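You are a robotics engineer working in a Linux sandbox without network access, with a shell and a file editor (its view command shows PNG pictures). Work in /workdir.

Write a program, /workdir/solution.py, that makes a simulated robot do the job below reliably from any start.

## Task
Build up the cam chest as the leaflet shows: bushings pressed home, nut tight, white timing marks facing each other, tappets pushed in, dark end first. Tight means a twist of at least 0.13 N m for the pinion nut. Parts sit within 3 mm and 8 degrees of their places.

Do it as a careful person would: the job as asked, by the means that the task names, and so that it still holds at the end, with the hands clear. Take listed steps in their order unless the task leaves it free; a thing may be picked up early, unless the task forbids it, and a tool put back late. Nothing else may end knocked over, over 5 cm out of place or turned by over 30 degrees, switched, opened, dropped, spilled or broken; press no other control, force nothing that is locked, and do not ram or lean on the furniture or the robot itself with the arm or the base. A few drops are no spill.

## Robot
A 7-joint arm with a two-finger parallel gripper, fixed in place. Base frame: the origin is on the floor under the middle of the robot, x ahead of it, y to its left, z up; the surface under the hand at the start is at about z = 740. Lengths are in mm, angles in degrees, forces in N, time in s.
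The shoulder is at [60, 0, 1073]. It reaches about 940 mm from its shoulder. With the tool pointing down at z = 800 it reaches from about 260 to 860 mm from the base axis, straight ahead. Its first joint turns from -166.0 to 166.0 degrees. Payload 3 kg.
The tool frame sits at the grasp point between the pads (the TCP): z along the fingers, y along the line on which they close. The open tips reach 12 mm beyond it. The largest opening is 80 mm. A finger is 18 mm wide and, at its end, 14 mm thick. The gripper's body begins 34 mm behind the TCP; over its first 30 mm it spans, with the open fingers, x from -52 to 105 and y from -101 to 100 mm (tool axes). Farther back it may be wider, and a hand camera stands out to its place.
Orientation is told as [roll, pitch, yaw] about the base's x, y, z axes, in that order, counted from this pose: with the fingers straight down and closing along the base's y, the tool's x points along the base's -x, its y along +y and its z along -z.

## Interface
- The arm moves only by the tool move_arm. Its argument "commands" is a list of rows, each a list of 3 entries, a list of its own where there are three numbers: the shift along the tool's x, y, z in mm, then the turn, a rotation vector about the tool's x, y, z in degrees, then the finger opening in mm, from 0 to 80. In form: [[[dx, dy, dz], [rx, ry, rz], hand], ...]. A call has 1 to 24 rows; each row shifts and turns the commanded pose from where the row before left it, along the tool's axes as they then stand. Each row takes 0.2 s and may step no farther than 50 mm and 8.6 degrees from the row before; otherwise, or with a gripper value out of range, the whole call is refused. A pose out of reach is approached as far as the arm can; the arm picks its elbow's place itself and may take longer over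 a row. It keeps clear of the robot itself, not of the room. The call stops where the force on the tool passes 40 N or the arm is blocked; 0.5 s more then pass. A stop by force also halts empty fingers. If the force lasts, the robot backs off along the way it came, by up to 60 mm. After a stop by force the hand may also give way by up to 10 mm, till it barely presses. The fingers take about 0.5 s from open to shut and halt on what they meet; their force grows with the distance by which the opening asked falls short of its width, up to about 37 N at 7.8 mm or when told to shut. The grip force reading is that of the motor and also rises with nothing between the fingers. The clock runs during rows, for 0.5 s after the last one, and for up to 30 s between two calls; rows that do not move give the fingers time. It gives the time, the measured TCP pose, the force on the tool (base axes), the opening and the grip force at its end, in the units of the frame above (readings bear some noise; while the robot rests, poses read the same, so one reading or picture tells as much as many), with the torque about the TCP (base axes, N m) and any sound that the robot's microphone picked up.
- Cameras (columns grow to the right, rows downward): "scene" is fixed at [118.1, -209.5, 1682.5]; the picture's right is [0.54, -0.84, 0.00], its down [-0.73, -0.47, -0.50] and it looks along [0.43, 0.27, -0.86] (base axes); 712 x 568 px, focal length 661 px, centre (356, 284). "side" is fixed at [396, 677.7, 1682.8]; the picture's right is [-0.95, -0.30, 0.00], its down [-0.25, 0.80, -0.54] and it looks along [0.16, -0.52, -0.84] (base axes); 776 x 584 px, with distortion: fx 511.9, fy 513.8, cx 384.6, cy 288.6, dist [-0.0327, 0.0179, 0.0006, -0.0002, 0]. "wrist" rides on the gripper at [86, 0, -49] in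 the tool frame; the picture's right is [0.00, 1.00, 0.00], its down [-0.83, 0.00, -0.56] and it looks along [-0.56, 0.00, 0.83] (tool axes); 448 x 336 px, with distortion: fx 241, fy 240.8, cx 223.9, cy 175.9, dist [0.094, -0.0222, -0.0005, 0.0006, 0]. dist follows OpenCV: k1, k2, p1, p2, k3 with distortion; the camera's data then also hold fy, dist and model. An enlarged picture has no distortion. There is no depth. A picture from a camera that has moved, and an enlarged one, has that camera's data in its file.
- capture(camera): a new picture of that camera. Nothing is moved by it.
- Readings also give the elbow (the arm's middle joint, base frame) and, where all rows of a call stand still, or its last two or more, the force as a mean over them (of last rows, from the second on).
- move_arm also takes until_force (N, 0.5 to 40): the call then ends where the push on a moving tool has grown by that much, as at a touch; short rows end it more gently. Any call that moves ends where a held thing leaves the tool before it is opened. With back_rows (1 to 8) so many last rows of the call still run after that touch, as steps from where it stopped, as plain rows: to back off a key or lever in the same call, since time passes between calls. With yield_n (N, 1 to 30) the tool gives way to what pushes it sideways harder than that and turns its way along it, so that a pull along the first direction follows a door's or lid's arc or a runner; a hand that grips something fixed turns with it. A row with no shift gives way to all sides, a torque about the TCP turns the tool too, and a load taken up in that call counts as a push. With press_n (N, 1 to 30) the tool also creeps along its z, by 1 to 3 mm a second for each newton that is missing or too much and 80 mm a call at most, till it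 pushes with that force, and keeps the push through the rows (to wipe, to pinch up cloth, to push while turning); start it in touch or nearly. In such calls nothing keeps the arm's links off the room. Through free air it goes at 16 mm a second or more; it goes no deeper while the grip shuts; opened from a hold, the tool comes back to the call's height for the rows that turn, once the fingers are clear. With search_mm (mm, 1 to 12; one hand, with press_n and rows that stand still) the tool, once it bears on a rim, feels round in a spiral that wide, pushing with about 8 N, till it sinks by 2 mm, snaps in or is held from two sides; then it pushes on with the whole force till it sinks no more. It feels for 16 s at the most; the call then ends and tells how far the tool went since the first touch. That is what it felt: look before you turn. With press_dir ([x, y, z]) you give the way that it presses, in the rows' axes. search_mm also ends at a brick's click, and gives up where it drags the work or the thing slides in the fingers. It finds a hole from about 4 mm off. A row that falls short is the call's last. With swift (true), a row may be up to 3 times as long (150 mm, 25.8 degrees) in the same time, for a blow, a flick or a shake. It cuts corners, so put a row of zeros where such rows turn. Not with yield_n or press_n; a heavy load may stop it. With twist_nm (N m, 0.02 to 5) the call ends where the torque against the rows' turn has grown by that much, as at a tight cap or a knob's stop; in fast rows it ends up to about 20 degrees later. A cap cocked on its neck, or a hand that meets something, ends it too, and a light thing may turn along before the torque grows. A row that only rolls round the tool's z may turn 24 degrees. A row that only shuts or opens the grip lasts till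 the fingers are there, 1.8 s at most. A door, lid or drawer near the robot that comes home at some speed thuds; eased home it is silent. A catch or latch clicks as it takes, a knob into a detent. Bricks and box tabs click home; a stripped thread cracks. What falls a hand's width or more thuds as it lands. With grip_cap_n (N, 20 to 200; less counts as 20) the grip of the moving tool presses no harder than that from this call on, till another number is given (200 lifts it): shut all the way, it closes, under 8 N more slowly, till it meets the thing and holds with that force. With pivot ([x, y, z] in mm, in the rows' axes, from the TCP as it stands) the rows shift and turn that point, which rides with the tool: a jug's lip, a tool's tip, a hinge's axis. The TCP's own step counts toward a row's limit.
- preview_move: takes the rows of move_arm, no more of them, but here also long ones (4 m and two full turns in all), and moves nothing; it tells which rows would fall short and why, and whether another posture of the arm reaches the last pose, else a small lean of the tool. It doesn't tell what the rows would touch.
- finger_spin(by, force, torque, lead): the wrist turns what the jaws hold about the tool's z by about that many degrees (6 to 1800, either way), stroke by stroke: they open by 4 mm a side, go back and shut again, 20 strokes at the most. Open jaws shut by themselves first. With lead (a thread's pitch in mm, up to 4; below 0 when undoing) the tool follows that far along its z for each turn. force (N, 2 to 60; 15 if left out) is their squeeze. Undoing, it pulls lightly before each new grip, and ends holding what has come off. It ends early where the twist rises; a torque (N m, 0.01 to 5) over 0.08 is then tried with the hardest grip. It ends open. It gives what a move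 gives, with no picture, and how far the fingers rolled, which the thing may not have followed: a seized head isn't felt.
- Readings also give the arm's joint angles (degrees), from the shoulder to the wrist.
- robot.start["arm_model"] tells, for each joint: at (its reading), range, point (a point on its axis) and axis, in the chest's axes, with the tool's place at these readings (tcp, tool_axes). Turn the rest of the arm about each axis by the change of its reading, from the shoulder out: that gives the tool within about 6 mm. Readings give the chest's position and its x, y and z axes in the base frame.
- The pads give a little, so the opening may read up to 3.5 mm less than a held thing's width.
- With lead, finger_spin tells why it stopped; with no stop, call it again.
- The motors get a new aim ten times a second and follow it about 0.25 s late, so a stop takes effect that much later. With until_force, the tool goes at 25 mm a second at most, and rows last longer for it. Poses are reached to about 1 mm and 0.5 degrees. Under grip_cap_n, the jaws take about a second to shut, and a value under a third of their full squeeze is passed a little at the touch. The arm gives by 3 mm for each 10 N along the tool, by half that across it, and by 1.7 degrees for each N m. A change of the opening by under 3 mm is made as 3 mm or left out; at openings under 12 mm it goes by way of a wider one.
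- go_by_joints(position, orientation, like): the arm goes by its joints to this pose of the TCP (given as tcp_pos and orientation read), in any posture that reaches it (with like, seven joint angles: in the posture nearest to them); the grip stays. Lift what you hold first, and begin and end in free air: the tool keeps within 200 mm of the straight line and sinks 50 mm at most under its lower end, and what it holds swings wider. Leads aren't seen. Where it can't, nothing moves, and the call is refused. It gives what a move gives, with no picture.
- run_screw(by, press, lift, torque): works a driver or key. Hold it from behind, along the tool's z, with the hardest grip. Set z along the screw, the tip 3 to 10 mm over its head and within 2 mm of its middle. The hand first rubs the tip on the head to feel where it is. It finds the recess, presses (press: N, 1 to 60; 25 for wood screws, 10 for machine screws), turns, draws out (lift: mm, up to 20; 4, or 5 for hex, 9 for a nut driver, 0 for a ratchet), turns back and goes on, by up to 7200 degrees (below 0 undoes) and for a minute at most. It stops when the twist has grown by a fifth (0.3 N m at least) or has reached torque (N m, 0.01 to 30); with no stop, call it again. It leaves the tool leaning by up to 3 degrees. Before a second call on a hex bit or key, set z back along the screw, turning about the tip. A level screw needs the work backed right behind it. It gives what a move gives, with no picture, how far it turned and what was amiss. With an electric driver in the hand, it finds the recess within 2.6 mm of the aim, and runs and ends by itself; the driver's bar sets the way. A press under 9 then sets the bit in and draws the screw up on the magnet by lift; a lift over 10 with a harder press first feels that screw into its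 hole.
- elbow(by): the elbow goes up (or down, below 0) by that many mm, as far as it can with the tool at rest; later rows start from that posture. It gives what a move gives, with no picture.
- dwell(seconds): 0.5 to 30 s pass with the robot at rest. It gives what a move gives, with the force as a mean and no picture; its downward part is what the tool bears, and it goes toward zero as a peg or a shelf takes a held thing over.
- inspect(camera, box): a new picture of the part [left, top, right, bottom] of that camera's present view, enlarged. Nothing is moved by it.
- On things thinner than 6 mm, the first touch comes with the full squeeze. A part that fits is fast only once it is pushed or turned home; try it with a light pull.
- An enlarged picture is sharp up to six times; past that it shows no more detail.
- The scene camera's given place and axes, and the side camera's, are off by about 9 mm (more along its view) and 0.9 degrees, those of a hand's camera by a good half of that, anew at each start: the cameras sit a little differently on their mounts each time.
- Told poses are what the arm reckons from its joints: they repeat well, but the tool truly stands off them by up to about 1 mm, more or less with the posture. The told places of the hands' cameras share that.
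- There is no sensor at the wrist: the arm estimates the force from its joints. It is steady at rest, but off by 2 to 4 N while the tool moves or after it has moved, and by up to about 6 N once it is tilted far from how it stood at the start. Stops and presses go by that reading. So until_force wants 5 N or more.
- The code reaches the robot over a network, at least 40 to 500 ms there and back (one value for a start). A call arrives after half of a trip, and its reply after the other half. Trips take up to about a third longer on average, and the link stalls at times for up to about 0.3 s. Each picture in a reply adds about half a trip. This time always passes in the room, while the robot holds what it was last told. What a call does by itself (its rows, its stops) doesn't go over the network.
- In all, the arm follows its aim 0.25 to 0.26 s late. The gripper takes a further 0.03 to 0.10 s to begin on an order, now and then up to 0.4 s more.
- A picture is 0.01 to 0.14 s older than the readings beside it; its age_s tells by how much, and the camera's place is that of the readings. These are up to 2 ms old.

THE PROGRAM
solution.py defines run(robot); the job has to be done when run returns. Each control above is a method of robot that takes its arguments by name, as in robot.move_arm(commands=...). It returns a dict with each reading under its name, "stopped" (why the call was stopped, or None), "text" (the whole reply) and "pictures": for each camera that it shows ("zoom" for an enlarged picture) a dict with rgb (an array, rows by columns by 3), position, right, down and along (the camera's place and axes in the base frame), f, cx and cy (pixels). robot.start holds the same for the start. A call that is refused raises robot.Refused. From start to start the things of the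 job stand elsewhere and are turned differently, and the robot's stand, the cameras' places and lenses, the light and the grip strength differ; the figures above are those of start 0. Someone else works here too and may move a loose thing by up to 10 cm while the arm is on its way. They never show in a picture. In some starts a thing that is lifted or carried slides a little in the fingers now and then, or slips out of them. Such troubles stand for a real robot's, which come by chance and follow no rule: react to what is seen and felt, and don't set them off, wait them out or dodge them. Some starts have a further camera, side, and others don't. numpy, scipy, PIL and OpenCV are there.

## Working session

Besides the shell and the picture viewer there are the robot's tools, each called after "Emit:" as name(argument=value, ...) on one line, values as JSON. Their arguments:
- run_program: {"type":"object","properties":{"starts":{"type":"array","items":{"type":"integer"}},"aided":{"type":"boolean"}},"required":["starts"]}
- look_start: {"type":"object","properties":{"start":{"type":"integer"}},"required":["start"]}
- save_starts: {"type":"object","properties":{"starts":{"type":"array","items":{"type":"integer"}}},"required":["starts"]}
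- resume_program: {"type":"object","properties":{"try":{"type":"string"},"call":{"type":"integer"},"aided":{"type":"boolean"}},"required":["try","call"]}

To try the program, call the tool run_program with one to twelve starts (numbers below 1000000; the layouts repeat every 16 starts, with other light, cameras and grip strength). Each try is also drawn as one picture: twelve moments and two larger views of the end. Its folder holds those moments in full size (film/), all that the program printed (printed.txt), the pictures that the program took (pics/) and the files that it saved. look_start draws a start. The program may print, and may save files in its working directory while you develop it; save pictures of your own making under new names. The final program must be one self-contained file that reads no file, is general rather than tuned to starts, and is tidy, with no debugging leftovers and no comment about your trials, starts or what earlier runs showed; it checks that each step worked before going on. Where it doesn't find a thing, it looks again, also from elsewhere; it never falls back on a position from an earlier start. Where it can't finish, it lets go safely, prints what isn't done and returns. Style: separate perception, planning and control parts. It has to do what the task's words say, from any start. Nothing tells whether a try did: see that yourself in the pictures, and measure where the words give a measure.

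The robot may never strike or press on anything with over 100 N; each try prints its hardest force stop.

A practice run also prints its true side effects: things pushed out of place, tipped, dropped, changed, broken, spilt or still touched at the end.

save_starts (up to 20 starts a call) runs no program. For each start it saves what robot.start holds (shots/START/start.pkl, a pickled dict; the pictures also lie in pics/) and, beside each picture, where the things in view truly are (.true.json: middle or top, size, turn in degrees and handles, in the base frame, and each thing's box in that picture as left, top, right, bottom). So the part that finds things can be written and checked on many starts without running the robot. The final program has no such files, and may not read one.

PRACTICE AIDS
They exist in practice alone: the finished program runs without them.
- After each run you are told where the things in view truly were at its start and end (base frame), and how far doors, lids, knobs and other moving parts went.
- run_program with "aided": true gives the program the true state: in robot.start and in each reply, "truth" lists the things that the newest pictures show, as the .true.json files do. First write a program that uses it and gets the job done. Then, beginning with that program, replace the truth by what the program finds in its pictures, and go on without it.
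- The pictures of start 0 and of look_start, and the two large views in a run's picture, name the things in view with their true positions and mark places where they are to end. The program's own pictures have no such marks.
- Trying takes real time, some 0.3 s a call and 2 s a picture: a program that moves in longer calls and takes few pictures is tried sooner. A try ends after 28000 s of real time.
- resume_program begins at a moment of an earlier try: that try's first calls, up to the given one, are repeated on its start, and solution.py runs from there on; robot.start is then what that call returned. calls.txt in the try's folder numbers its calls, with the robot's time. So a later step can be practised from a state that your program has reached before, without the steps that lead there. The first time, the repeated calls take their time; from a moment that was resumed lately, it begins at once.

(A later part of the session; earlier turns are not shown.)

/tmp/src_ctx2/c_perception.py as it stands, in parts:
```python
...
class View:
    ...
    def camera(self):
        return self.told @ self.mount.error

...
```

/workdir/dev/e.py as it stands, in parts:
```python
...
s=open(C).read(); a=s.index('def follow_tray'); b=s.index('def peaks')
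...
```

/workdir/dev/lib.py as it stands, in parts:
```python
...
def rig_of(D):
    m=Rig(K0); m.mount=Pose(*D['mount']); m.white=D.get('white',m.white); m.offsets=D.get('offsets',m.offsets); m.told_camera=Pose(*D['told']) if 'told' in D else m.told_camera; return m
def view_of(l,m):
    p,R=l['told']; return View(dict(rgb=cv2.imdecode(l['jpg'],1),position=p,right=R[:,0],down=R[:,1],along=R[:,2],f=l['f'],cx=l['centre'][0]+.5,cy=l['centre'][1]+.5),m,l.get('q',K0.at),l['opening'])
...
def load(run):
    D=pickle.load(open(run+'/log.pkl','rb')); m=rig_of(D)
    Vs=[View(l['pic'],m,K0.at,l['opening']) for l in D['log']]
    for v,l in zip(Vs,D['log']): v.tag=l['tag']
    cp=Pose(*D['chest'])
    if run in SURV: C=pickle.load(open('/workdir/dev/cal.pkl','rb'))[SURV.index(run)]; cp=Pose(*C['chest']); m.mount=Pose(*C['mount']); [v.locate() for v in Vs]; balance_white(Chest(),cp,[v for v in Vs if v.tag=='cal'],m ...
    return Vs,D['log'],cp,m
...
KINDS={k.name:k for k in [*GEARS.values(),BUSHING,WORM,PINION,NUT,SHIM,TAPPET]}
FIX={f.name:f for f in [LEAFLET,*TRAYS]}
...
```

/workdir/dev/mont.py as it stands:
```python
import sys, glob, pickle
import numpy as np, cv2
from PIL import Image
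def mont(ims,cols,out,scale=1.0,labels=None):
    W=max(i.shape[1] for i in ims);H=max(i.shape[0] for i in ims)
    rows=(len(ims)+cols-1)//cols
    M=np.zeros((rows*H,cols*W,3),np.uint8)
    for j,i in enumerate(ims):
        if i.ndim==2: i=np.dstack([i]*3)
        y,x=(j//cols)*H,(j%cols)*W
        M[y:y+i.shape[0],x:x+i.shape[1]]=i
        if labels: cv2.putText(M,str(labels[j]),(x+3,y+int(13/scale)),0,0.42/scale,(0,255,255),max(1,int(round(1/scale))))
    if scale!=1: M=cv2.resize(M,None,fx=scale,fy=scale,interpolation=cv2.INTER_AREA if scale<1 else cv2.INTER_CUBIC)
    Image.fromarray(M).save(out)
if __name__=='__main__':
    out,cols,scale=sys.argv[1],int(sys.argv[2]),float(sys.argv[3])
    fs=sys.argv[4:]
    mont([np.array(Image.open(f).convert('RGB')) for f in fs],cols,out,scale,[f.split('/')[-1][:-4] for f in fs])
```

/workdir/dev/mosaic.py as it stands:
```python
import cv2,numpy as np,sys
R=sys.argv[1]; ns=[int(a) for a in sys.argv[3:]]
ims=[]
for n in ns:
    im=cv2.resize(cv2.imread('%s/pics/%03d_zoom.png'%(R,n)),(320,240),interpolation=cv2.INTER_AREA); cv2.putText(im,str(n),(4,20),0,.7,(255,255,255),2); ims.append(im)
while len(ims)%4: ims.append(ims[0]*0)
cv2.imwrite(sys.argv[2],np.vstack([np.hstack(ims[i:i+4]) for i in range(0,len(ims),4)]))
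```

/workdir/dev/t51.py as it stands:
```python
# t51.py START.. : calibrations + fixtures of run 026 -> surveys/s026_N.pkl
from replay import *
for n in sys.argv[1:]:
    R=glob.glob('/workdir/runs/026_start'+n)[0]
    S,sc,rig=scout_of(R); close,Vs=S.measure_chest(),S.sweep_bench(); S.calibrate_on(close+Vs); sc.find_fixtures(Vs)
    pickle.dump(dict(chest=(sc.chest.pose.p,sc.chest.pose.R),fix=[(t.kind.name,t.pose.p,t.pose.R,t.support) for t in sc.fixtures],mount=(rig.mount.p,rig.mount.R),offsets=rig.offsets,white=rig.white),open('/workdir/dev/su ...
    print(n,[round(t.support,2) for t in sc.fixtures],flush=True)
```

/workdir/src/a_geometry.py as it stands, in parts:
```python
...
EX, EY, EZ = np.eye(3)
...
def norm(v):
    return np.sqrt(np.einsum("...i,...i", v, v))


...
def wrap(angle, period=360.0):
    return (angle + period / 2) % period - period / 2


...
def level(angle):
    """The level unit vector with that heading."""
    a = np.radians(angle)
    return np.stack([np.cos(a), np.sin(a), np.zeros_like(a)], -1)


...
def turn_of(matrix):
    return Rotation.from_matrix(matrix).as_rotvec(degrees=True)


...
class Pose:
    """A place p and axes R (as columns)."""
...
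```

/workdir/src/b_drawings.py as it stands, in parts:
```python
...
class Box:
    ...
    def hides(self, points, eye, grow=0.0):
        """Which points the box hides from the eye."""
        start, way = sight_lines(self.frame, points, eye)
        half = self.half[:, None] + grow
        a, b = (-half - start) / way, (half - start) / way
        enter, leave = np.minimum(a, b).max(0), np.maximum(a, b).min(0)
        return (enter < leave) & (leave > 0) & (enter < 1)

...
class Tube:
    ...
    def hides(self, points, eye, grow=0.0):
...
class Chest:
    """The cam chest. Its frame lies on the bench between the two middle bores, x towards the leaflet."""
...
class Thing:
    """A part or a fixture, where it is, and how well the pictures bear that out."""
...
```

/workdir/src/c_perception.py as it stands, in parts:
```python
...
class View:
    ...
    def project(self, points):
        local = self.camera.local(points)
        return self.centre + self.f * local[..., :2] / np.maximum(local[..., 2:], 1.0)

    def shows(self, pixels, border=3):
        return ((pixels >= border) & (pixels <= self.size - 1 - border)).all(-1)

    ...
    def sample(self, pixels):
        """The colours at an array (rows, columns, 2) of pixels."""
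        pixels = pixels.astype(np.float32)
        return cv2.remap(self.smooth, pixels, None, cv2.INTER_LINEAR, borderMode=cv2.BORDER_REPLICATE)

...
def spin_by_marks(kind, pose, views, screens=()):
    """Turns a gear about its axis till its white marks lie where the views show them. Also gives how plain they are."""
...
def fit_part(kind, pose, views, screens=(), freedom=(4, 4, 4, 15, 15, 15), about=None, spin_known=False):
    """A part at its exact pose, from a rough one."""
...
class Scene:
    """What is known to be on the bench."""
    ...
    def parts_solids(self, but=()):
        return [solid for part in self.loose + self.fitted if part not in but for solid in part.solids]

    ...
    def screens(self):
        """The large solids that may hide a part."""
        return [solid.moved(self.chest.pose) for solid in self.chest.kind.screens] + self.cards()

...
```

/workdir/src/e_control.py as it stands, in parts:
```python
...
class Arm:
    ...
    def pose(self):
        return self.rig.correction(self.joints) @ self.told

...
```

Emit:
run_program(starts=[2012,2013,2014,2015,2016,2017,2018,2019,2020,2021,2022,2023], aided=false)

```text
start 2012: the program ran to its end; ended at 992 s after 579 calls; force stops 0; side effects: none; picture: runs/029_start2012/film.png
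truly, at the start (base frame, mm): red cam gear middle [484.0, 76.0, 776.0], turned -37.0 degrees; yellow cam gear middle [431.0, 280.0, 776.0], turned -10.0 degrees; green cam gear middle [718.0, 208.0, 776.0], turned -101.0 degrees; blue cam gear middle [454.0, -170.0, 776.0], turned 86.0 degrees; oil pump worm middle [464.0, -10.0, 755.0], turned 19.0 degrees; pinion gear middle [418.0, -351.0, 745.0], turned 4.0 degrees; tappet middle [518.0, -256.0, 768.0], turned -90.0 degrees; brass shim middle [600.0, -277.0, 757.0], turned -87.0 degrees; tappet middle [518.0, -302.0, 768.0], turned -90.0 degrees; brass shim middle [602.0, -323.0, 757.0], turned -87.0 degrees; tappet middle [519.0, -348.0, 768.0], turned -90.0 degrees; brass shim middle [604.0, -368.0, 757.0], turned -87.0 degrees; tappet middle [519.0, -394.0, 768.0], turned -90.0 degrees; brass shim middle [607.0, -414.0, 757.0], turned -87.0 degrees; bronze bushing middle [460.0, 167.0, 750.0], turned -125.0 degrees; bronze bushing middle [693.0, 120.0, 750.0], turned 10.0 degrees
truly, at the end (base frame, mm): red cam gear middle [602.0, -1.0, 807.0], turned -90.0 degrees; yellow cam gear middle [580.0, -52.0, 807.0], turned -90.0 degrees; green cam gear middle [580.0, -108.0, 807.0], turned -88.0 degrees; blue cam gear middle [602.0, -159.0, 807.0], turned -94.0 degrees; oil pump worm middle [621.0, -59.0, 795.0], turned 130.0 degrees; pinion gear middle [621.0, -60.0, 816.0], turned -90.0 degrees; tappet middle [561.0, 16.0, 797.0], turned -112.0 degrees; brass shim middle [601.0, -1.0, 823.0], turned -100.0 degrees; tappet middle [540.0, -36.0, 797.0], turned -113.0 degrees; brass shim middle [580.0, -52.0, 823.0], turned 129.0 degrees; tappet middle [540.0, -124.0, 797.0], turned -68.0 degrees; brass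 shim middle [580.0, -107.0, 823.0], turned 0.0 degrees; tappet middle [561.0, -176.0, 797.0], turned -67.0 degrees; brass shim middle [602.0, -160.0, 823.0], turned 20.0 degrees; bronze bushing middle [601.0, -1.0, 778.0], turned 77.0 degrees; bronze bushing middle [580.0, -108.0, 778.0], turned -69.0 degrees
red bushing: the arm was stopped: stopped in row 4: the held thing left the tool; the commanded pose is now the measured one
The cam chest is built up.

start 2013: the program ran to its end; ended at 1510 s after 814 calls; force stops 0; side effects: none; picture: runs/029_start2013/film.png
truly, at the start (base frame, mm): red cam gear middle [440.0, 86.0, 776.0], turned -97.0 degrees; yellow cam gear middle [772.0, 245.0, 776.0], turned -155.0 degrees; green cam gear middle [419.0, 417.0, 776.0], turned 147.0 degrees; blue cam gear middle [480.0, -66.0, 763.0], turned 138.0 degrees; oil pump worm middle [390.0, -325.0, 755.0], turned -4.0 degrees; pinion gear middle [712.0, -123.0, 745.0], turned -86.0 degrees; tappet middle [543.0, -240.0, 768.0], turned -90.0 degrees; brass shim middle [616.0, -236.0, 757.0], turned -90.0 degrees; tappet middle [543.0, -286.0, 768.0], turned -90.0 degrees; brass shim middle [616.0, -282.0, 757.0], turned -90.0 degrees; tappet middle [543.0, -332.0, 768.0], turned -90.0 degrees; brass shim middle [616.0, -328.0, 757.0], turned -90.0 degrees; tappet middle [543.0, -378.0, 768.0], turned -90.0 degrees; brass shim middle [616.0, -374.0, 757.0], turned -90.0 degrees; bronze bushing middle [416.0, 171.0, 750.0], turned 165.0 degrees; bronze bushing middle [599.0, 445.0, 750.0], turned -4.0 degrees
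truly, at the end (base frame, mm): red cam gear middle [602.0, 49.0, 807.0], turned -90.0 degrees; yellow cam gear middle [580.0, -2.0, 807.0], turned -92.0 degrees; green cam gear middle [580.0, -58.0, 807.0], turned -87.0 degrees; blue cam gear middle [602.0, -109.0, 807.0], turned 74.0 degrees; oil pump worm middle [622.0, -9.0, 795.0], turned 136.0 degrees; pinion gear middle [621.0, -9.0, 816.0], turned -90.0 degrees; tappet middle [561.0, 66.0, 797.0], turned -113.0 degrees; brass shim middle [601.0, 49.0, 823.0], turned -62.0 degrees; tappet middle [540.0, 15.0, 797.0], turned -113.0 degrees; brass shim middle [581.0, -3.0, 823.0], turned 130.0 degrees; tappet middle [540.0, -75.0, 797.0], turned -68.0 degrees; brass shim middle [580.0, -57.0, 823.0], turned -3.0 degrees; tappet middle [560.0, -126.0, 797.0], turned -68.0 degrees; brass shim middle [601.0, -109.0, 823.0], turned 29.0 degrees; bronze bushing middle [580.0, -58.0, 778.0], turned -82.0 degrees; bronze bushing middle [580.0, -2.0, 778.0], turned 47.0 degrees
red bushing: the arm was stopped: the held thing left the tool; the commanded pose is now the measured one
nut: the fingers shut to 0.0 mm on the nut
green cam gear: the arm was stopped: stopped in row 4: the held thing left the tool; the commanded pose is now the measured one
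blue cam gear: the arm was stopped: stopped in row 4: the held thing left the tool; the commanded pose is now the measured one
The cam chest is built up.

start 2014: the program ran to its end; ended at 1187 s after 639 calls; force stops 0; side effects: none; picture: runs/029_start2014/film.png
truly, at the start (base frame, mm): red cam gear middle [695.0, 256.0, 763.0], turned -27.0 degrees; yellow cam gear middle [433.0, 383.0, 776.0], turned 139.0 degrees; green cam gear middle [459.0, 79.0, 776.0], turned -171.0 degrees; blue cam gear middle [466.0, -52.0, 763.0], turned 164.0 degrees; oil pump worm middle [724.0, 114.0, 755.0], turned 81.0 degrees; pinion gear middle [833.0, -219.0, 745.0], turned 125.0 degrees; tappet middle [488.0, -176.0, 768.0], turned -73.0 degrees; brass shim middle [611.0, -119.0, 757.0], turned -88.0 degrees; tappet middle [502.0, -220.0, 768.0], turned -73.0 degrees; brass shim middle [613.0, -165.0, 757.0], turned -88.0 degrees; tappet middle [515.0, -264.0, 768.0], turned -73.0 degrees; brass shim middle [614.0, -211.0, 757.0], turned -88.0 degrees; tappet middle [528.0, -308.0, 768.0], turned -73.0 degrees; brass shim middle [616.0, -257.0, 757.0], turned -88.0 degrees; bronze bushing middle [583.0, 524.0, 750.0], turned -116.0 degrees; bronze bushing middle [445.0, 147.0, 750.0], turned -64.0 degrees
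truly, at the end (base frame, mm): red cam gear middle [602.0, 149.0, 807.0], turned -89.0 degrees; yellow cam gear middle [580.0, 98.0, 807.0], turned -90.0 degrees; green cam gear middle [580.0, 42.0, 807.0], turned -90.0 degrees; blue cam gear middle [602.0, -9.0, 807.0], turned -89.0 degrees; oil pump worm middle [621.0, 90.0, 795.0], turned -139.0 degrees; pinion gear middle [621.0, 90.0, 816.0], turned -91.0 degrees; tappet middle [561.0, 166.0, 797.0], turned -113.0 degrees; brass shim middle [601.0, 150.0, 823.0], turned -79.0 degrees; tappet middle [540.0, 114.0, 797.0], turned -112.0 degrees; brass shim middle [581.0, 97.0, 823.0], turned -83.0 degrees; tappet middle [540.0, 26.0, 797.0], turned -67.0 degrees; brass shim middle [580.0, 42.0, 823.0], turned 0.0 degrees; tappet middle [561.0, -26.0, 797.0], turned -68.0 degrees; brass shim middle [602.0, -10.0, 823.0], turned 21.0 degrees; bronze bushing middle [580.0, 42.0, 778.0], turned 159.0 degrees; bronze bushing middle [601.0, 149.0, 778.0], turned 105.0 degrees
pinion: the arm was stopped: the held thing left the tool; the commanded pose is now the measured one
pinion: the arm was stopped: stopped in row 4: the held thing left the tool; the commanded pose is now the measured one
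yellow shim: the arm was stopped: the held thing left the tool; the commanded pose is now the measured one
The cam chest is built up.

start 2015: the program ran to its end; ended at 1183 s after 595 calls; force stops 0; side effects: none; picture: runs/029_start2015/film.png
truly, at the start (base frame, mm): red cam gear middle [746.0, 252.0, 776.0], turned -110.0 degrees; yellow cam gear middle [587.0, 439.0, 776.0], turned 56.0 degrees; green cam gear middle [684.0, 184.0, 763.0], turned 167.0 degrees; blue cam gear middle [458.0, 428.0, 776.0], turned -162.0 degrees; oil pump worm middle [714.0, -438.0, 753.0], turned 174.0 degrees; pinion gear middle [719.0, -346.0, 753.0], turned 34.0 degrees; tappet middle [496.0, -271.0, 768.0], turned -101.0 degrees; brass shim middle [602.0, -252.0, 757.0], turned -86.0 degrees; tappet middle [487.0, -316.0, 768.0], turned -101.0 degrees; brass shim middle [604.0, -298.0, 757.0], turned -86.0 degrees; tappet middle [478.0, -362.0, 768.0], turned -101.0 degrees; brass shim middle [607.0, -344.0, 757.0], turned -86.0 degrees; tappet middle [469.0, -407.0, 768.0], turned -101.0 degrees; brass shim middle [610.0, -390.0, 757.0], turned -86.0 degrees; bronze bushing middle [580.0, 349.0, 758.0], turned -6.0 degrees; bronze bushing middle [387.0, 134.0, 750.0], turned 111.0 degrees
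truly, at the end (base frame, mm): red cam gear middle [602.0, 49.0, 807.0], turned -90.0 degrees; yellow cam gear middle [580.0, -2.0, 807.0], turned -90.0 degrees; green cam gear middle [580.0, -58.0, 807.0], turned -90.0 degrees; blue cam gear middle [602.0, -109.0, 807.0], turned -92.0 degrees; oil pump worm middle [621.0, -10.0, 795.0], turned -115.0 degrees; pinion gear middle [621.0, -10.0, 816.0], turned -90.0 degrees; tappet middle [561.0, 66.0, 797.0], turned -113.0 degrees; brass shim middle [602.0, 49.0, 823.0], turned -100.0 degrees; tappet middle [540.0, 14.0, 797.0], turned -112.0 degrees; brass shim middle [580.0, -2.0, 823.0], turned 40.0 degrees; tappet middle [540.0, -75.0, 797.0], turned -68.0 degrees; brass shim middle [580.0, -58.0, 823.0], turned 0.0 degrees; tappet middle [561.0, -126.0, 797.0], turned -67.0 degrees; brass shim middle [602.0, -109.0, 823.0], turned 19.0 degrees; bronze bushing middle [580.0, -58.0, 778.0], turned -137.0 degrees; bronze bushing middle [601.0, 49.0, 778.0], turned -120.0 degrees
The cam chest is built up.

start 2016: the program ran to its end; ended at 1047 s after 618 calls; force stops 0; side effects: none; picture: runs/029_start2016/film.png
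truly, at the start (base frame, mm): red cam gear middle [596.0, 278.0, 781.0], turned -45.0 degrees; yellow cam gear middle [473.0, 156.0, 776.0], turned -32.0 degrees; green cam gear middle [680.0, 372.0, 776.0], turned -14.0 degrees; blue cam gear middle [455.0, 285.0, 763.0], turned -122.0 degrees; oil pump worm middle [793.0, -172.0, 755.0], turned -21.0 degrees; pinion gear middle [440.0, -195.0, 745.0], turned -166.0 degrees; tappet middle [514.0, -142.0, 768.0], turned -81.0 degrees; brass shim middle [616.0, -136.0, 757.0], turned -90.0 degrees; tappet middle [521.0, -187.0, 768.0], turned -81.0 degrees; brass shim middle [616.0, -182.0, 757.0], turned -90.0 degrees; tappet middle [528.0, -233.0, 768.0], turned -81.0 degrees; brass shim middle [616.0, -228.0, 757.0], turned -90.0 degrees; tappet middle [535.0, -278.0, 768.0], turned -81.0 degrees; brass shim middle [616.0, -274.0, 757.0], turned -90.0 degrees; bronze bushing middle [586.0, 560.0, 750.0], turned -21.0 degrees; bronze bushing middle [394.0, 430.0, 750.0], turned 93.0 degrees
truly, at the end (base frame, mm): red cam gear middle [602.0, 149.0, 807.0], turned -89.0 degrees; yellow cam gear middle [580.0, 98.0, 807.0], turned -89.0 degrees; green cam gear middle [580.0, 42.0, 807.0], turned -90.0 degrees; blue cam gear middle [602.0, -9.0, 807.0], turned -91.0 degrees; oil pump worm middle [621.0, 90.0, 795.0], turned 39.0 degrees; pinion gear middle [622.0, 90.0, 816.0], turned -90.0 degrees; tappet middle [561.0, 166.0, 797.0], turned -113.0 degrees; brass shim middle [602.0, 149.0, 823.0], turned -100.0 degrees; tappet middle [540.0, 114.0, 797.0], turned -113.0 degrees; brass shim middle [580.0, 97.0, 823.0], turned 131.0 degrees; tappet middle [540.0, 25.0, 797.0], turned -68.0 degrees; brass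 shim middle [581.0, 42.0, 823.0], turned -1.0 degrees; tappet middle [561.0, -26.0, 797.0], turned -68.0 degrees; brass shim middle [601.0, -10.0, 823.0], turned 19.0 degrees; bronze bushing middle [580.0, 98.0, 778.0], turned 59.0 degrees; bronze bushing middle [601.0, 149.0, 778.0], turned 63.0 degrees
blue bushing: the bushing isn't where it was
The cam chest is built up.

start 2017: the program ran to its end; ended at 991 s after 564 calls; force stops 0; side effects: none; picture: runs/029_start2017/film.png
truly, at the start (base frame, mm): red cam gear middle [794.0, 343.0, 776.0], turned -145.0 degrees; yellow cam gear middle [556.0, 488.0, 776.0], turned -129.0 degrees; green cam gear middle [488.0, 51.0, 776.0], turned 120.0 degrees; blue cam gear middle [363.0, 390.0, 776.0], turned -128.0 degrees; oil pump worm middle [724.0, -41.0, 755.0], turned 129.0 degrees; pinion gear middle [804.0, -279.0, 745.0], turned -39.0 degrees; tappet middle [464.0, -180.0, 768.0], turned -104.0 degrees; brass shim middle [572.0, -202.0, 757.0], turned -101.0 degrees; tappet middle [452.0, -225.0, 768.0], turned -104.0 degrees; brass shim middle [563.0, -247.0, 757.0], turned -101.0 degrees; tappet middle [441.0, -269.0, 768.0], turned -104.0 degrees; brass shim middle [555.0, -292.0, 757.0], turned -101.0 degrees; tappet middle [429.0, -314.0, 768.0], turned -104.0 degrees; brass shim middle [546.0, -338.0, 757.0], turned -101.0 degrees; bronze bushing middle [432.0, 314.0, 750.0], turned -54.0 degrees; bronze bushing middle [668.0, 388.0, 758.0], turned 142.0 degrees
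truly, at the end (base frame, mm): red cam gear middle [602.0, 99.0, 807.0], turned -91.0 degrees; yellow cam gear middle [580.0, 48.0, 807.0], turned -89.0 degrees; green cam gear middle [580.0, -8.0, 807.0], turned -90.0 degrees; blue cam gear middle [602.0, -59.0, 807.0], turned -91.0 degrees; oil pump worm middle [621.0, 40.0, 795.0], turned -107.0 degrees; pinion gear middle [621.0, 40.0, 816.0], turned -90.0 degrees; tappet middle [561.0, 116.0, 797.0], turned -113.0 degrees; brass shim middle [601.0, 99.0, 823.0], turned -100.0 degrees; tappet middle [540.0, 64.0, 797.0], turned -113.0 degrees; brass shim middle [580.0, 47.0, 823.0], turned -50.0 degrees; tappet middle [540.0, -25.0, 797.0], turned -67.0 degrees; brass shim middle [581.0, -8.0, 823.0], turned 0.0 degrees; tappet middle [561.0, -76.0, 797.0], turned -67.0 degrees; brass shim middle [602.0, -60.0, 823.0], turned 19.0 degrees; bronze bushing middle [580.0, 48.0, 778.0], turned -29.0 degrees; bronze bushing middle [580.0, -8.0, 778.0], turned 152.0 degrees
worm: the worm isn't where it was
The cam chest is built up.

start 2018: the program ran to its end; ended at 1716 s after 813 calls; force stops 1, the hardest at 40 N; side effects: none; picture: runs/029_start2018/film.png
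truly, at the start (base frame, mm): red cam gear middle [472.0, 93.0, 776.0], turned -72.0 degrees; yellow cam gear middle [330.0, 279.0, 776.0], turned 107.0 degrees; green cam gear middle [474.0, 248.0, 776.0], turned -1.0 degrees; blue cam gear middle [435.0, -9.0, 776.0], turned 88.0 degrees; oil pump worm middle [715.0, -22.0, 755.0], turned -13.0 degrees; pinion gear middle [843.0, -153.0, 745.0], turned 149.0 degrees; tappet middle [437.0, -100.0, 768.0], turned -100.0 degrees; brass shim middle [564.0, -123.0, 757.0], turned -99.0 degrees; tappet middle [429.0, -145.0, 768.0], turned -100.0 degrees; brass shim middle [556.0, -169.0, 757.0], turned -99.0 degrees; tappet middle [421.0, -190.0, 768.0], turned -100.0 degrees; brass shim middle [548.0, -214.0, 757.0], turned -99.0 degrees; tappet middle [413.0, -236.0, 768.0], turned -100.0 degrees; brass shim middle [541.0, -259.0, 757.0], turned -99.0 degrees; bronze bushing middle [730.0, 221.0, 750.0], turned 123.0 degrees; bronze bushing middle [612.0, 549.0, 750.0], turned -80.0 degrees
truly, at the end (base frame, mm): 
pinion: the arm was stopped: stopped in row 4: the held thing left the tool; the commanded pose is now the measured one
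yellow shim: the arm was stopped: the held thing left the tool; the commanded pose is now the measured one
blue shim: the fingers met something on the way to the shim
blue shim: the fingers met something on the way to the shim
blue shim: the fingers met something on the way to the shim
blue shim: the fingers met something on the way to the shim
blue shim: the fingers met something on the way to the shim
blue shim: the fingers met something on the way to the shim
blue shim: the fingers met something on the way to the shim
blue shim: the fingers met something on the way to the shim
blue shim: the fingers met something on the way to the shim
blue shim: the fingers met something on the way to the shim
Stopped, as the blue shim has been tried too often. Not done: blue shim, red tappet, yellow tappet, green tappet, blue tappet.

start 2019: the program ran to its end; ended at 958 s after 550 calls; force stops 0; side effects: none; picture: runs/029_start2019/film.png
truly, at the start (base frame, mm): red cam gear middle [675.0, 283.0, 776.0], turned -174.0 degrees; yellow cam gear middle [470.0, 99.0, 763.0], turned 154.0 degrees; green cam gear middle [795.0, 396.0, 776.0], turned 105.0 degrees; blue cam gear middle [352.0, 101.0, 776.0], turned 63.0 degrees; oil pump worm middle [429.0, -188.0, 755.0], turned -96.0 degrees; pinion gear middle [746.0, -269.0, 745.0], turned 15.0 degrees; tappet middle [536.0, -216.0, 768.0], turned -94.0 degrees; brass shim middle [616.0, -186.0, 757.0], turned -90.0 degrees; tappet middle [532.0, -262.0, 768.0], turned -94.0 degrees; brass shim middle [616.0, -232.0, 757.0], turned -90.0 degrees; tappet middle [529.0, -308.0, 768.0], turned -94.0 degrees; brass shim middle [616.0, -278.0, 757.0], turned -90.0 degrees; tappet middle [526.0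, -353.0, 768.0], turned -94.0 degrees; brass shim middle [616.0, -324.0, 757.0], turned -90.0 degrees; bronze bushing middle [720.0, 202.0, 750.0], turned 83.0 degrees; bronze bushing middle [406.0, 387.0, 750.0], turned 158.0 degrees
truly, at the end (base frame, mm): red cam gear middle [602.0, 99.0, 807.0], turned -89.0 degrees; yellow cam gear middle [580.0, 48.0, 807.0], turned -92.0 degrees; green cam gear middle [580.0, -8.0, 807.0], turned -87.0 degrees; blue cam gear middle [602.0, -59.0, 807.0], turned -91.0 degrees; oil pump worm middle [621.0, 41.0, 795.0], turned 44.0 degrees; pinion gear middle [622.0, 41.0, 816.0], turned -90.0 degrees; tappet middle [561.0, 116.0, 797.0], turned -112.0 degrees; brass shim middle [602.0, 99.0, 823.0], turned -100.0 degrees; tappet middle [540.0, 65.0, 797.0], turned -113.0 degrees; brass shim middle [580.0, 48.0, 823.0], turned 130.0 degrees; tappet middle [540.0, -25.0, 797.0], turned -67.0 degrees; brass shim middle [580.0, -8.0, 823.0], turned 0.0 degrees; tappet middle [561.0, -76.0, 797.0], turned -67.0 degrees; brass shim middle [602.0, -59.0, 823.0], turned 20.0 degrees; bronze bushing middle [580.0, 48.0, 778.0], turned -76.0 degrees; bronze bushing middle [601.0, 99.0, 778.0], turned -88.0 degrees
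The cam chest is built up.

start 2020: the program ran to its end; ended at 961 s after 549 calls; force stops 0; side effects: none; picture: runs/029_start2020/film.png
truly, at the start (base frame, mm): red cam gear middle [750.0, -370.0, 776.0], turned 60.0 degrees; yellow cam gear middle [458.0, -145.0, 776.0], turned 137.0 degrees; green cam gear middle [821.0, -248.0, 776.0], turned 127.0 degrees; blue cam gear middle [417.0, -237.0, 776.0], turned -110.0 degrees; oil pump worm middle [225.0, -363.0, 755.0], turned 107.0 degrees; pinion gear middle [95.0, -506.0, 745.0], turned 32.0 degrees; tappet middle [197.0, -556.0, 768.0], turned -132.0 degrees; brass shim middle [269.0, -602.0, 757.0], turned -135.0 degrees; tappet middle [166.0, -590.0, 768.0], turned -132.0 degrees; brass shim middle [236.0, -635.0, 757.0], turned -135.0 degrees; tappet middle [135.0, -624.0, 768.0], turned -132.0 degrees; brass shim middle [204.0, -667.0, 757.0], turned -135.0 degrees; tappet middle [104.0, -658.0, 768.0], turned -132.0 degrees; brass shim middle [171.0, -700.0, 757.0], turned -135.0 degrees; bronze bushing middle [507.0, -78.0, 750.0], turned 24.0 degrees; bronze bushing middle [652.0, -70.0, 750.0], turned 10.0 degrees
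truly, at the end (base frame, mm): red cam gear middle [460.0, -391.0, 807.0], turned -135.0 degrees; yellow cam gear middle [409.0, -412.0, 807.0], turned -134.0 degrees; green cam gear middle [370.0, -451.0, 807.0], turned -135.0 degrees; blue cam gear middle [348.0, -502.0, 807.0], turned -136.0 degrees; oil pump worm middle [433.0, -446.0, 795.0], turned -127.0 degrees; pinion gear middle [433.0, -446.0, 816.0], turned -135.0 degrees; tappet middle [444.0, -350.0, 797.0], turned -157.0 degrees; brass shim middle [460.0, -390.0, 823.0], turned -144.0 degrees; tappet middle [392.0, -371.0, 797.0], turned -158.0 degrees; brass shim middle [409.0, -412.0, 823.0], turned -95.0 degrees; tappet middle [329.0, -434.0, 797.0], turned -112.0 degrees; brass shim middle [370.0, -451.0, 823.0], turned -45.0 degrees; tappet middle [308.0, -486.0, 797.0], turned -112.0 degrees; brass shim middle [348.0, -503.0, 823.0], turned -25.0 degrees; bronze bushing middle [460.0, -390.0, 778.0], turned 89.0 degrees; bronze bushing middle [409.0, -412.0, 778.0], turned 65.0 degrees
The cam chest is built up.

start 2021: the program ran to its end; ended at 1174 s after 702 calls; force stops 0; side effects: none; picture: runs/029_start2021/film.png
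truly, at the start (base frame, mm): red cam gear middle [745.0, 143.0, 776.0], turned -107.0 degrees; yellow cam gear middle [570.0, 341.0, 776.0], turned -158.0 degrees; green cam gear middle [473.0, -27.0, 776.0], turned 81.0 degrees; blue cam gear middle [481.0, -182.0, 776.0], turned 76.0 degrees; oil pump worm middle [459.0, -400.0, 755.0], turned 122.0 degrees; pinion gear middle [680.0, -439.0, 753.0], turned 141.0 degrees; tappet middle [535.0, -336.0, 768.0], turned -90.0 degrees; brass shim middle [616.0, -336.0, 757.0], turned -90.0 degrees; tappet middle [535.0, -382.0, 768.0], turned -90.0 degrees; brass shim middle [616.0, -382.0, 757.0], turned -90.0 degrees; tappet middle [535.0, -428.0, 768.0], turned -90.0 degrees; brass shim middle [616.0, -428.0, 757.0], turned -90.0 degrees; tappet middle [535.0, -474.0, 768.0], turned -90.0 degrees; brass shim middle [616.0, -474.0, 757.0], turned -90.0 degrees; bronze bushing middle [700.0, 54.0, 750.0], turned 33.0 degrees; bronze bushing middle [673.0, 227.0, 758.0], turned -22.0 degrees
truly, at the end (base frame, mm): red cam gear middle [602.0, -51.0, 807.0], turned -90.0 degrees; yellow cam gear middle [580.0, -102.0, 807.0], turned -89.0 degrees; green cam gear middle [580.0, -158.0, 807.0], turned -91.0 degrees; blue cam gear middle [602.0, -209.0, 807.0], turned -91.0 degrees; oil pump worm middle [621.0, -110.0, 795.0], turned -98.0 degrees; pinion gear middle [621.0, -110.0, 816.0], turned -90.0 degrees; tappet middle [561.0, -34.0, 797.0], turned -112.0 degrees; brass shim middle [601.0, -50.0, 823.0], turned -101.0 degrees; tappet middle [540.0, -86.0, 797.0], turned -113.0 degrees; brass shim middle [580.0, -103.0, 823.0], turned 130.0 degrees; tappet middle [540.0, -174.0, 797.0], turned -68.0 degrees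; brass shim middle [580.0, -158.0, 823.0], turned 0.0 degrees; tappet middle [561.0, -226.0, 797.0], turned -67.0 degrees; brass shim middle [601.0, -209.0, 823.0], turned 18.0 degrees; bronze bushing middle [580.0, -102.0, 778.0], turned 33.0 degrees; bronze bushing middle [580.0, -158.0, 778.0], turned -12.0 degrees
red bushing: the arm was stopped: the held thing left the tool; the commanded pose is now the measured one
yellow bushing: the bushing isn't where it was
yellow cam gear: the arm was stopped: the held thing left the tool; the commanded pose is now the measured one
yellow cam gear: the yellow cam gear sits badly in the fingers
While backing out, the arm was stopped: the held thing left the tool; the commanded pose is now the measured one
yellow cam gear: the arm was stopped: stopped in row 3: the held thing left the tool; the commanded pose is now the measured one
The cam chest is built up.

start 2022: the program ran to its end; ended at 886 s after 557 calls; force stops 1, the hardest at 51 N; side effects: none; picture: runs/029_start2022/film.png
truly, at the start (base frame, mm): red cam gear middle [517.0, -409.0, 772.0], turned -73.0 degrees; yellow cam gear middle [465.0, -209.0, 763.0], turned 73.0 degrees; green cam gear middle [261.0, -298.0, 776.0], turned 148.0 degrees; blue cam gear middle [223.0, -431.0, 776.0], turned 88.0 degrees; oil pump worm middle [283.0, -842.0, 755.0], turned -133.0 degrees; pinion gear middle [77.0, -419.0, 745.0], turned -140.0 degrees; tappet middle [176.0, -581.0, 768.0], turned -135.0 degrees; brass shim middle [233.0, -638.0, 757.0], turned -135.0 degrees; tappet middle [144.0, -613.0, 768.0], turned -135.0 degrees; brass shim middle [201.0, -670.0, 757.0], turned -135.0 degrees; tappet middle [111.0, -646.0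, 768.0], turned -135.0 degrees; brass shim middle [168.0, -703.0, 757.0], turned -135.0 degrees; tappet middle [78.0, -678.0, 768.0], turned -135.0 degrees; brass shim middle [136.0, -735.0, 757.0], turned -135.0 degrees; bronze bushing middle [615.0, -86.0, 750.0], turned -38.0 degrees; bronze bushing middle [667.0, -365.0, 750.0], turned -22.0 degrees
truly, at the end (base frame, mm): red cam gear middle [425.0, -426.0, 807.0], turned -133.0 degrees; yellow cam gear middle [373.0, -447.0, 807.0], turned -135.0 degrees; green cam gear middle [334.0, -486.0, 807.0], turned -136.0 degrees; blue cam gear middle [313.0, -538.0, 807.0], turned -135.0 degrees; oil pump worm middle [397.0, -481.0, 795.0], turned 41.0 degrees; pinion gear middle [397.0, -482.0, 816.0], turned -135.0 degrees; tappet middle [408.0, -385.0, 797.0], turned -157.0 degrees; brass shim middle [425.0, -426.0, 823.0], turned -145.0 degrees; tappet middle [356.0, -407.0, 797.0], turned -157.0 degrees; brass shim middle [373.0, -447.0, 823.0], turned 86.0 degrees; tappet middle [294.0, -470.0, 797.0], turned -112.0 degrees; brass shim middle [334.0, -486.0, 823.0], turned -46.0 degrees; tappet middle [272.0, -521.0, 797.0], turned -112.0 degrees; brass shim middle [313.0, -538.0, 823.0], turned -26.0 degrees; bronze bushing middle [373.0, -447.0, 778.0], turned 27.0 degrees; bronze bushing middle [334.0, -486.0, 778.0], turned -97.0 degrees
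worm: the arm was stopped: the force on the tool passed its limit at 51 N (the readings are from after the stop); the commanded pose is now the measured one
The cam chest is built up.

start 2023: the program ran to its end; ended at 989 s after 611 calls; force stops 0; side effects: none; picture: runs/029_start2023/film.png
truly, at the start (base frame, mm): red cam gear middle [478.0, 112.0, 776.0], turned -174.0 degrees; yellow cam gear middle [349.0, 163.0, 776.0], turned -79.0 degrees; green cam gear middle [616.0, 241.0, 781.0], turned -39.0 degrees; blue cam gear middle [788.0, 432.0, 776.0], turned -32.0 degrees; oil pump worm middle [814.0, -140.0, 755.0], turned 110.0 degrees; pinion gear middle [721.0, -30.0, 745.0], turned -173.0 degrees; tappet middle [460.0, -41.0, 768.0], turned -123.0 degrees; brass shim middle [573.0, -146.0, 757.0], turned -94.0 degrees; tappet middle [435.0, -79.0, 768.0], turned -123.0 degrees; brass shim middle [569.0, -192.0, 757.0], turned -94.0 degrees; tappet middle [411.0, -118.0, 768.0], turned -123.0 degrees; brass shim middle [566.0, -238.0, 757.0], turned -94.0 degrees; tappet middle [386.0, -157.0, 768.0], turned -123.0 degrees; brass shim middle [562.0, -284.0, 757.0], turned -94.0 degrees; bronze bushing middle [453.0, 527.0, 750.0], turned 85.0 degrees; bronze bushing middle [531.0, 433.0, 758.0], turned -159.0 degrees
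truly, at the end (base frame, mm): red cam gear middle [602.0, 149.0, 807.0], turned -89.0 degrees; yellow cam gear middle [580.0, 98.0, 807.0], turned -89.0 degrees; green cam gear middle [580.0, 42.0, 807.0], turned -89.0 degrees; blue cam gear middle [602.0, -9.0, 807.0], turned -94.0 degrees; oil pump worm middle [621.0, 91.0, 795.0], turned 160.0 degrees; pinion gear middle [622.0, 90.0, 816.0], turned -90.0 degrees; tappet middle [561.0, -26.0, 797.0], turned -68.0 degrees; brass shim middle [602.0, 149.0, 823.0], turned -99.0 degrees; tappet middle [540.0, 25.0, 797.0], turned -68.0 degrees; brass shim middle [581.0, 97.0, 823.0], turned -49.0 degrees; tappet middle [540.0, 114.0, 797.0], turned -113.0 degrees; brass shim middle [580.0, 42.0, 823.0], turned -1.0 degrees; tappet middle [561.0, 166.0, 797.0], turned -113.0 degrees; brass shim middle [602.0, -10.0, 823.0], turned 20.0 degrees; bronze bushing middle [580.0, 42.0, 778.0], turned 94.0 degrees; bronze bushing middle [580.0, 98.0, 778.0], turned -60.0 degrees
red bushing: the bushing isn't where it was
The cam chest is built up.
```

```bash
cd /workdir; md5sum solution.py; for n in 2013 2018 2022; do ls runs/029_start$n/pics | wc -l; done; awk '{printf "%s:%s ", $1, substr($4,1,1)} END {print ""}' runs/029_start2013/calls.txt | cut -c2900-4200; ls runs/029_start2013/pics | grep png | tail -85 | cut -c1-3 | tr '\n' ' '
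```

```text
5188acfcbfd15bc703aadaf46f9c37f9  solution.py
560
544
400
02:m 503:i 504:m 505:m 506:m 507:m 508:m 509:m 510:m 511:m 512:m 513:g 514:i 515:g 516:i 517:g 518:i 519:g 520:m 521:i 522:m 523:i 524:m 525:m 526:m 527:m 528:i 529:g 530:m 531:i 532:m 533:m 534:i 535:m 536:m 537:m 538:i 539:g 540:i 541:m 542:i 543:m 544:m 545:m 546:m 547:m 548:m 549:m 550:m 551:m 552:g 553:i 554:g 555:i 556:g 557:i 558:g 559:i 560:i 561:i 562:i 563:g 564:i 565:i 566:i 567:i 568:g 569:i 570:i 571:i 572:i 573:g 574:i 575:g 576:i 577:g 578:i 579:g 580:m 581:i 582:m 583:i 584:m 585:m 586:m 587:m 588:i 589:g 590:m 591:i 592:m 593:m 594:m 595:m 596:m 597:g 598:i 599:g 600:i 601:g 602:i 603:g 604:m 605:i 606:m 607:i 608:m 609:m 610:m 611:m 612:i 613:g 614:m 615:i 616:m 617:m 618:i 619:m 620:m 621:m 622:i 623:g 624:m 625:i 626:m 627:i 628:m 629:m 630:m 631:m 632:m 633:m 634:m 635:m 636:m 637:i 638:g 639:m 640:i 641:m 642:m 643:i 644:m 645:m 646:m 647:i 648:g 649:i 650:m 651:i 652:m 653:m 654:m 655:m 656:m 657:m 658:m 659:m 660:m 661:i 662:g 663:m 664:i 665:m 666:m 667:i 668:m 669:m 670:m 671:i 672:g 673:i 674:m 675:i 676:m 677:m 678:m 679:m 680:i 681:g 682:m 683:i 684:m 685:m 686:i 687:m 688:m 689:m 690:i 691:g 692:i 693:m 694:i 695:m 696:m 697:m 698:m 699:i 700:g 701:m 702:i 703:m 704:m 705:i 706:m 707:m 708:m 709:i 710:g 711:m 712:i 713:m 714:i 715:m 716:m 717:m 718:m 
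579 582 585 589 591 593 605 607 609 611 612 613 614 616 617 618 619 622 623 624 625 627 629 631 634 636 641 644 652 654 656 659 661 666 669 672 676 679 681 692 695 698 702 704 706 716 719 722 726 729 731 736 739 742 746 748 750 755 758 761 765 768 770 776 779 782 792 795 797 802 805 808 819 822 824 829 832 835 845 848 850 855 858 861 872 
```

```bash
cd /workdir; sed -i 's/(320,240)/(256,192)/; s/%4/%5/; s/i:i+4/i:i+5/; s/len(ims),4/len(ims),5/' dev/mosaic.py; python3 dev/mosaic.py runs/029_start2013 /tmp/a.png 593 627 629 631 634 636 641 644 652 654 656 659 661 666 669 672 676 679 681 692 695 698 702 704 706 716 719 722 726 729
```

```text
(no output)
```

View /tmp/a.png

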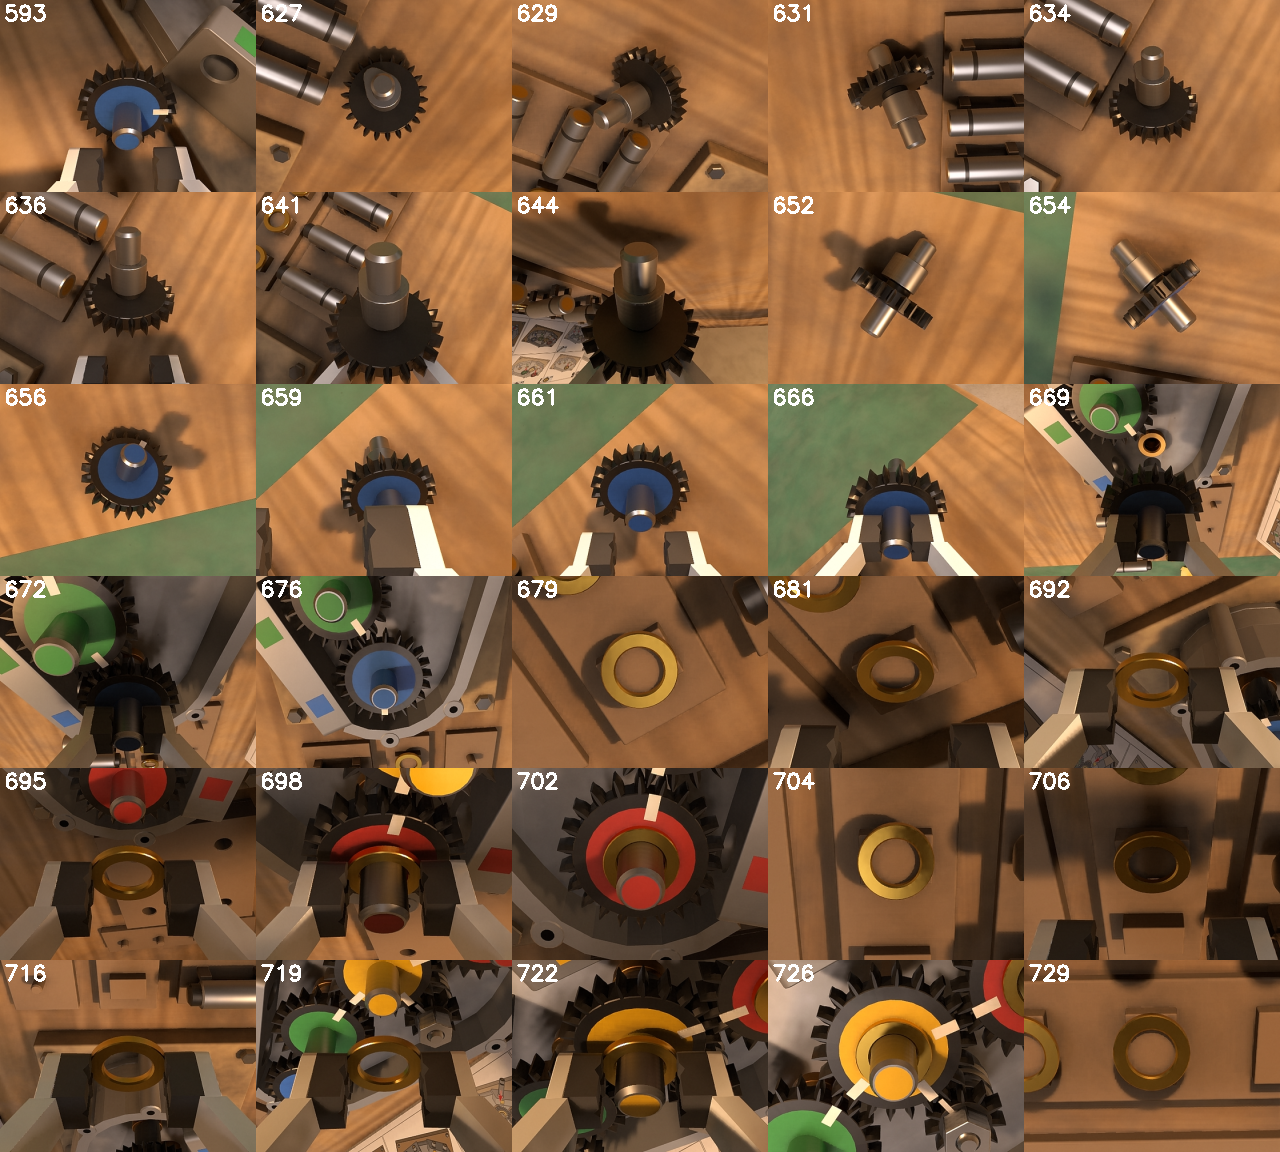

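```bash
cd /workdir/dev; sed -n 40,70p lib.py; sed -i "s#'/workdir/runs/026_start'+n#'/workdir/runs/02[69]_start'+n#" t51.py; (OMP_NUM_THREADS=1 python3 t51.py 2013 2018 2022 > /tmp/o1 2>&1 &)
cat > t55.py <<'E'
# whiteness at the marks and elsewhere, for refit/home events of logged runs
from lib import *
def profile(kind,pose,views,screens):
    angles=np.arange(360.0); spots=(np.array(kind.mark_radii)[:,None,None]*level(angles)+(kind.face[1]+0.3)*EZ).reshape(-1,3)
    total,count=np.zeros(360),np.full(360,0.5)
    for view in views:
        eye,pixels=view.camera.p,view.project(pose@spots).reshape(-1,360,2)
        hidden=np.any([s.hides(pose@spots,eye) for s in [*Thing(kind,pose).solids,*view.fingers,*screens]],0)
        seen=(view.shows(pixels)&~hidden.reshape(-1,360)).all(0); pale=np.log((view.sample(pixels)/view.rig.white).min(-1)+8)
        c=pale-np.maximum(np.roll(pale,14,1),np.roll(pale,-14,1)); total+=seen*np.sort(c,0)[:3].mean(0).clip(0); count+=seen
    return ndimage.gaussian_filter1d(total/count,3,mode='wrap'),count
def scene_of(e):
    sc=Scene(Thing(Chest(),Pose(*e['chest']))); K={**KINDS,**FIX}
    sc.fixtures,sc.loose,sc.fitted=([Thing(K[t[0]],Pose(t[1],t[2]),t[3]) for t in e[k]] for k in('fix','loose','fitted')); return sc
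def events(pat,kinds=('refit','home')):
    for R in sorted(glob.glob('/workdir/runs/'+pat)):
        if not os.path.exists(R+'/log.pkl'): continue
        D=pickle.load(open(R+'/log.pkl','rb')); m=rig_of(D)
        for e in D['ev']:
            if e['ev'] in kinds and KINDS[e['part'][0]].marks: yield R.split('/')[-1],e,scene_of(e['scene']),Thing(KINDS[e['part'][0]],Pose(*e['part'][1:3])),[view_of(D['log'][i],m) for i in e['views']]
if __name__=='__main__':
  rows={}
  for R,e,sc,part,Vs in events('027*'):
    k=part.kind; scr=sc.screens()+sc.parts_solids(); 
    f=fit_part(k,part.pose,Vs,scr,(3,3,.5,2,2,6),spin_known=True)
    if f.support<.4: continue
    w,c=profile(k,f.pose,Vs,scr); a=np.arange(360); near=np.min([np.abs(wrap(a-m)) for m in k.marks],0)
    at=[w[np.abs(wrap(a-m))<5].max() if c[int(m)%360]>1 else np.nan for m in k.marks]; sp,pl=spin_by_marks(k,f.pose,Vs,scr)
    rows.setdefault((e['ev'],k.name),[]).append((np.nanmin(at+[9]),np.nanmax(at+[-1]),w[near>20].max(),pl,norm(turn_of(f.pose.R.T@sp.R)),np.isnan(at).all()))
  for key,r in sorted(rows.items()):
    r=np.array(r); s=r[r[:,5]==0]; print(key,len(r),'hidden',int(r[:,5].sum()),'weakest mark',np.percentile(s[:,0],(0,10,50)),'elsewhere',np.percentile(r[:,2],(50,90,100)),'plain',np.percentile(s[:,3],(0,10,50)),'off>7',(s[:,4]>7).sum())
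E
OMP_NUM_THREADS=1 python3 t55.py; sleep 100; cat /tmp/o1
```

```text
def load_run(run):
    D=pickle.load(open(sorted(glob.glob(f"/workdir/runs/{run}*"),key=len)[0]+'/log.pkl','rb')); m=rig_of(D); Vs=[]
    for i,l in enumerate(D['log']):
        v=view_of(l,m); v.n=i; v.call=l['call']; Vs.append(v)
    return Vs,D['ev']
def th(t): return Thing({**KINDS,**FIX}[t[0]],Pose(t[1],t[2]),t[3])
def scn(D):
    sc=Scene(Thing(Chest(),Pose(*D['chest']))); sc.fixtures,sc.loose,sc.fitted=([th(t) for t in D[k]] for k in('fix','loose','fitted')); return sc
('home', 'blue cam gear') 12 hidden 0 weakest mark [0.26 0.33 0.63] elsewhere [0.01 0.01 0.01] plain [0.21 0.27 0.53] off>7 0
('home', 'green cam gear') 12 hidden 0 weakest mark [0.37 0.38 0.57] elsewhere [0.   0.01 0.02] plain [0.03 0.14 0.44] off>7 0
('home', 'pinion') 12 hidden 3 weakest mark [0.51 0.51 0.99] elsewhere [0.22 0.4  0.43] plain [0.18 0.32 0.56] off>7 0
('home', 'red cam gear') 12 hidden 0 weakest mark [0.39 0.46 0.72] elsewhere [0.   0.01 0.02] plain [0.38 0.4  0.6 ] off>7 0
('home', 'yellow cam gear') 12 hidden 0 weakest mark [0.39 0.43 0.77] elsewhere [0.   0.01 0.02] plain [0.11 0.12 0.66] off>7 0
('refit', 'blue cam gear') 36 hidden 0 weakest mark [0.02 0.34 0.75] elsewhere [0.   0.01 0.02] plain [0.   0.28 0.63] off>7 0
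('refit', 'green cam gear') 49 hidden 9 weakest mark [0.14 0.41 0.65] elsewhere [0.   0.02 0.1 ] plain [0.01 0.12 0.53] off>7 0
('refit', 'pinion') 64 hidden 0 weakest mark [0.49 0.61 0.9 ] elsewhere [0.18 0.38 0.69] plain [0.26 0.41 0.66] off>7 0
('refit', 'red cam gear') 36 hidden 1 weakest mark [0.27 0.41 0.74] elsewhere [0.01 0.02 0.06] plain [0.21 0.34 0.59] off>7 0
('refit', 'yellow cam gear') 35 hidden 0 weakest mark [0.2  0.33 0.71] elsewhere [0.   0.01 0.02] plain [0.15 0.19 0.55] off>7 0
2013 [0.88, 0.59, 0.77, 0.7, 0.57, 0.61]
2018 [0.78, 0.53, 0.75, 0.74, 0.63, 0.52]
2022 [0.73, 0.55, 0.71, 0.8, 0.53, 0.54]
```

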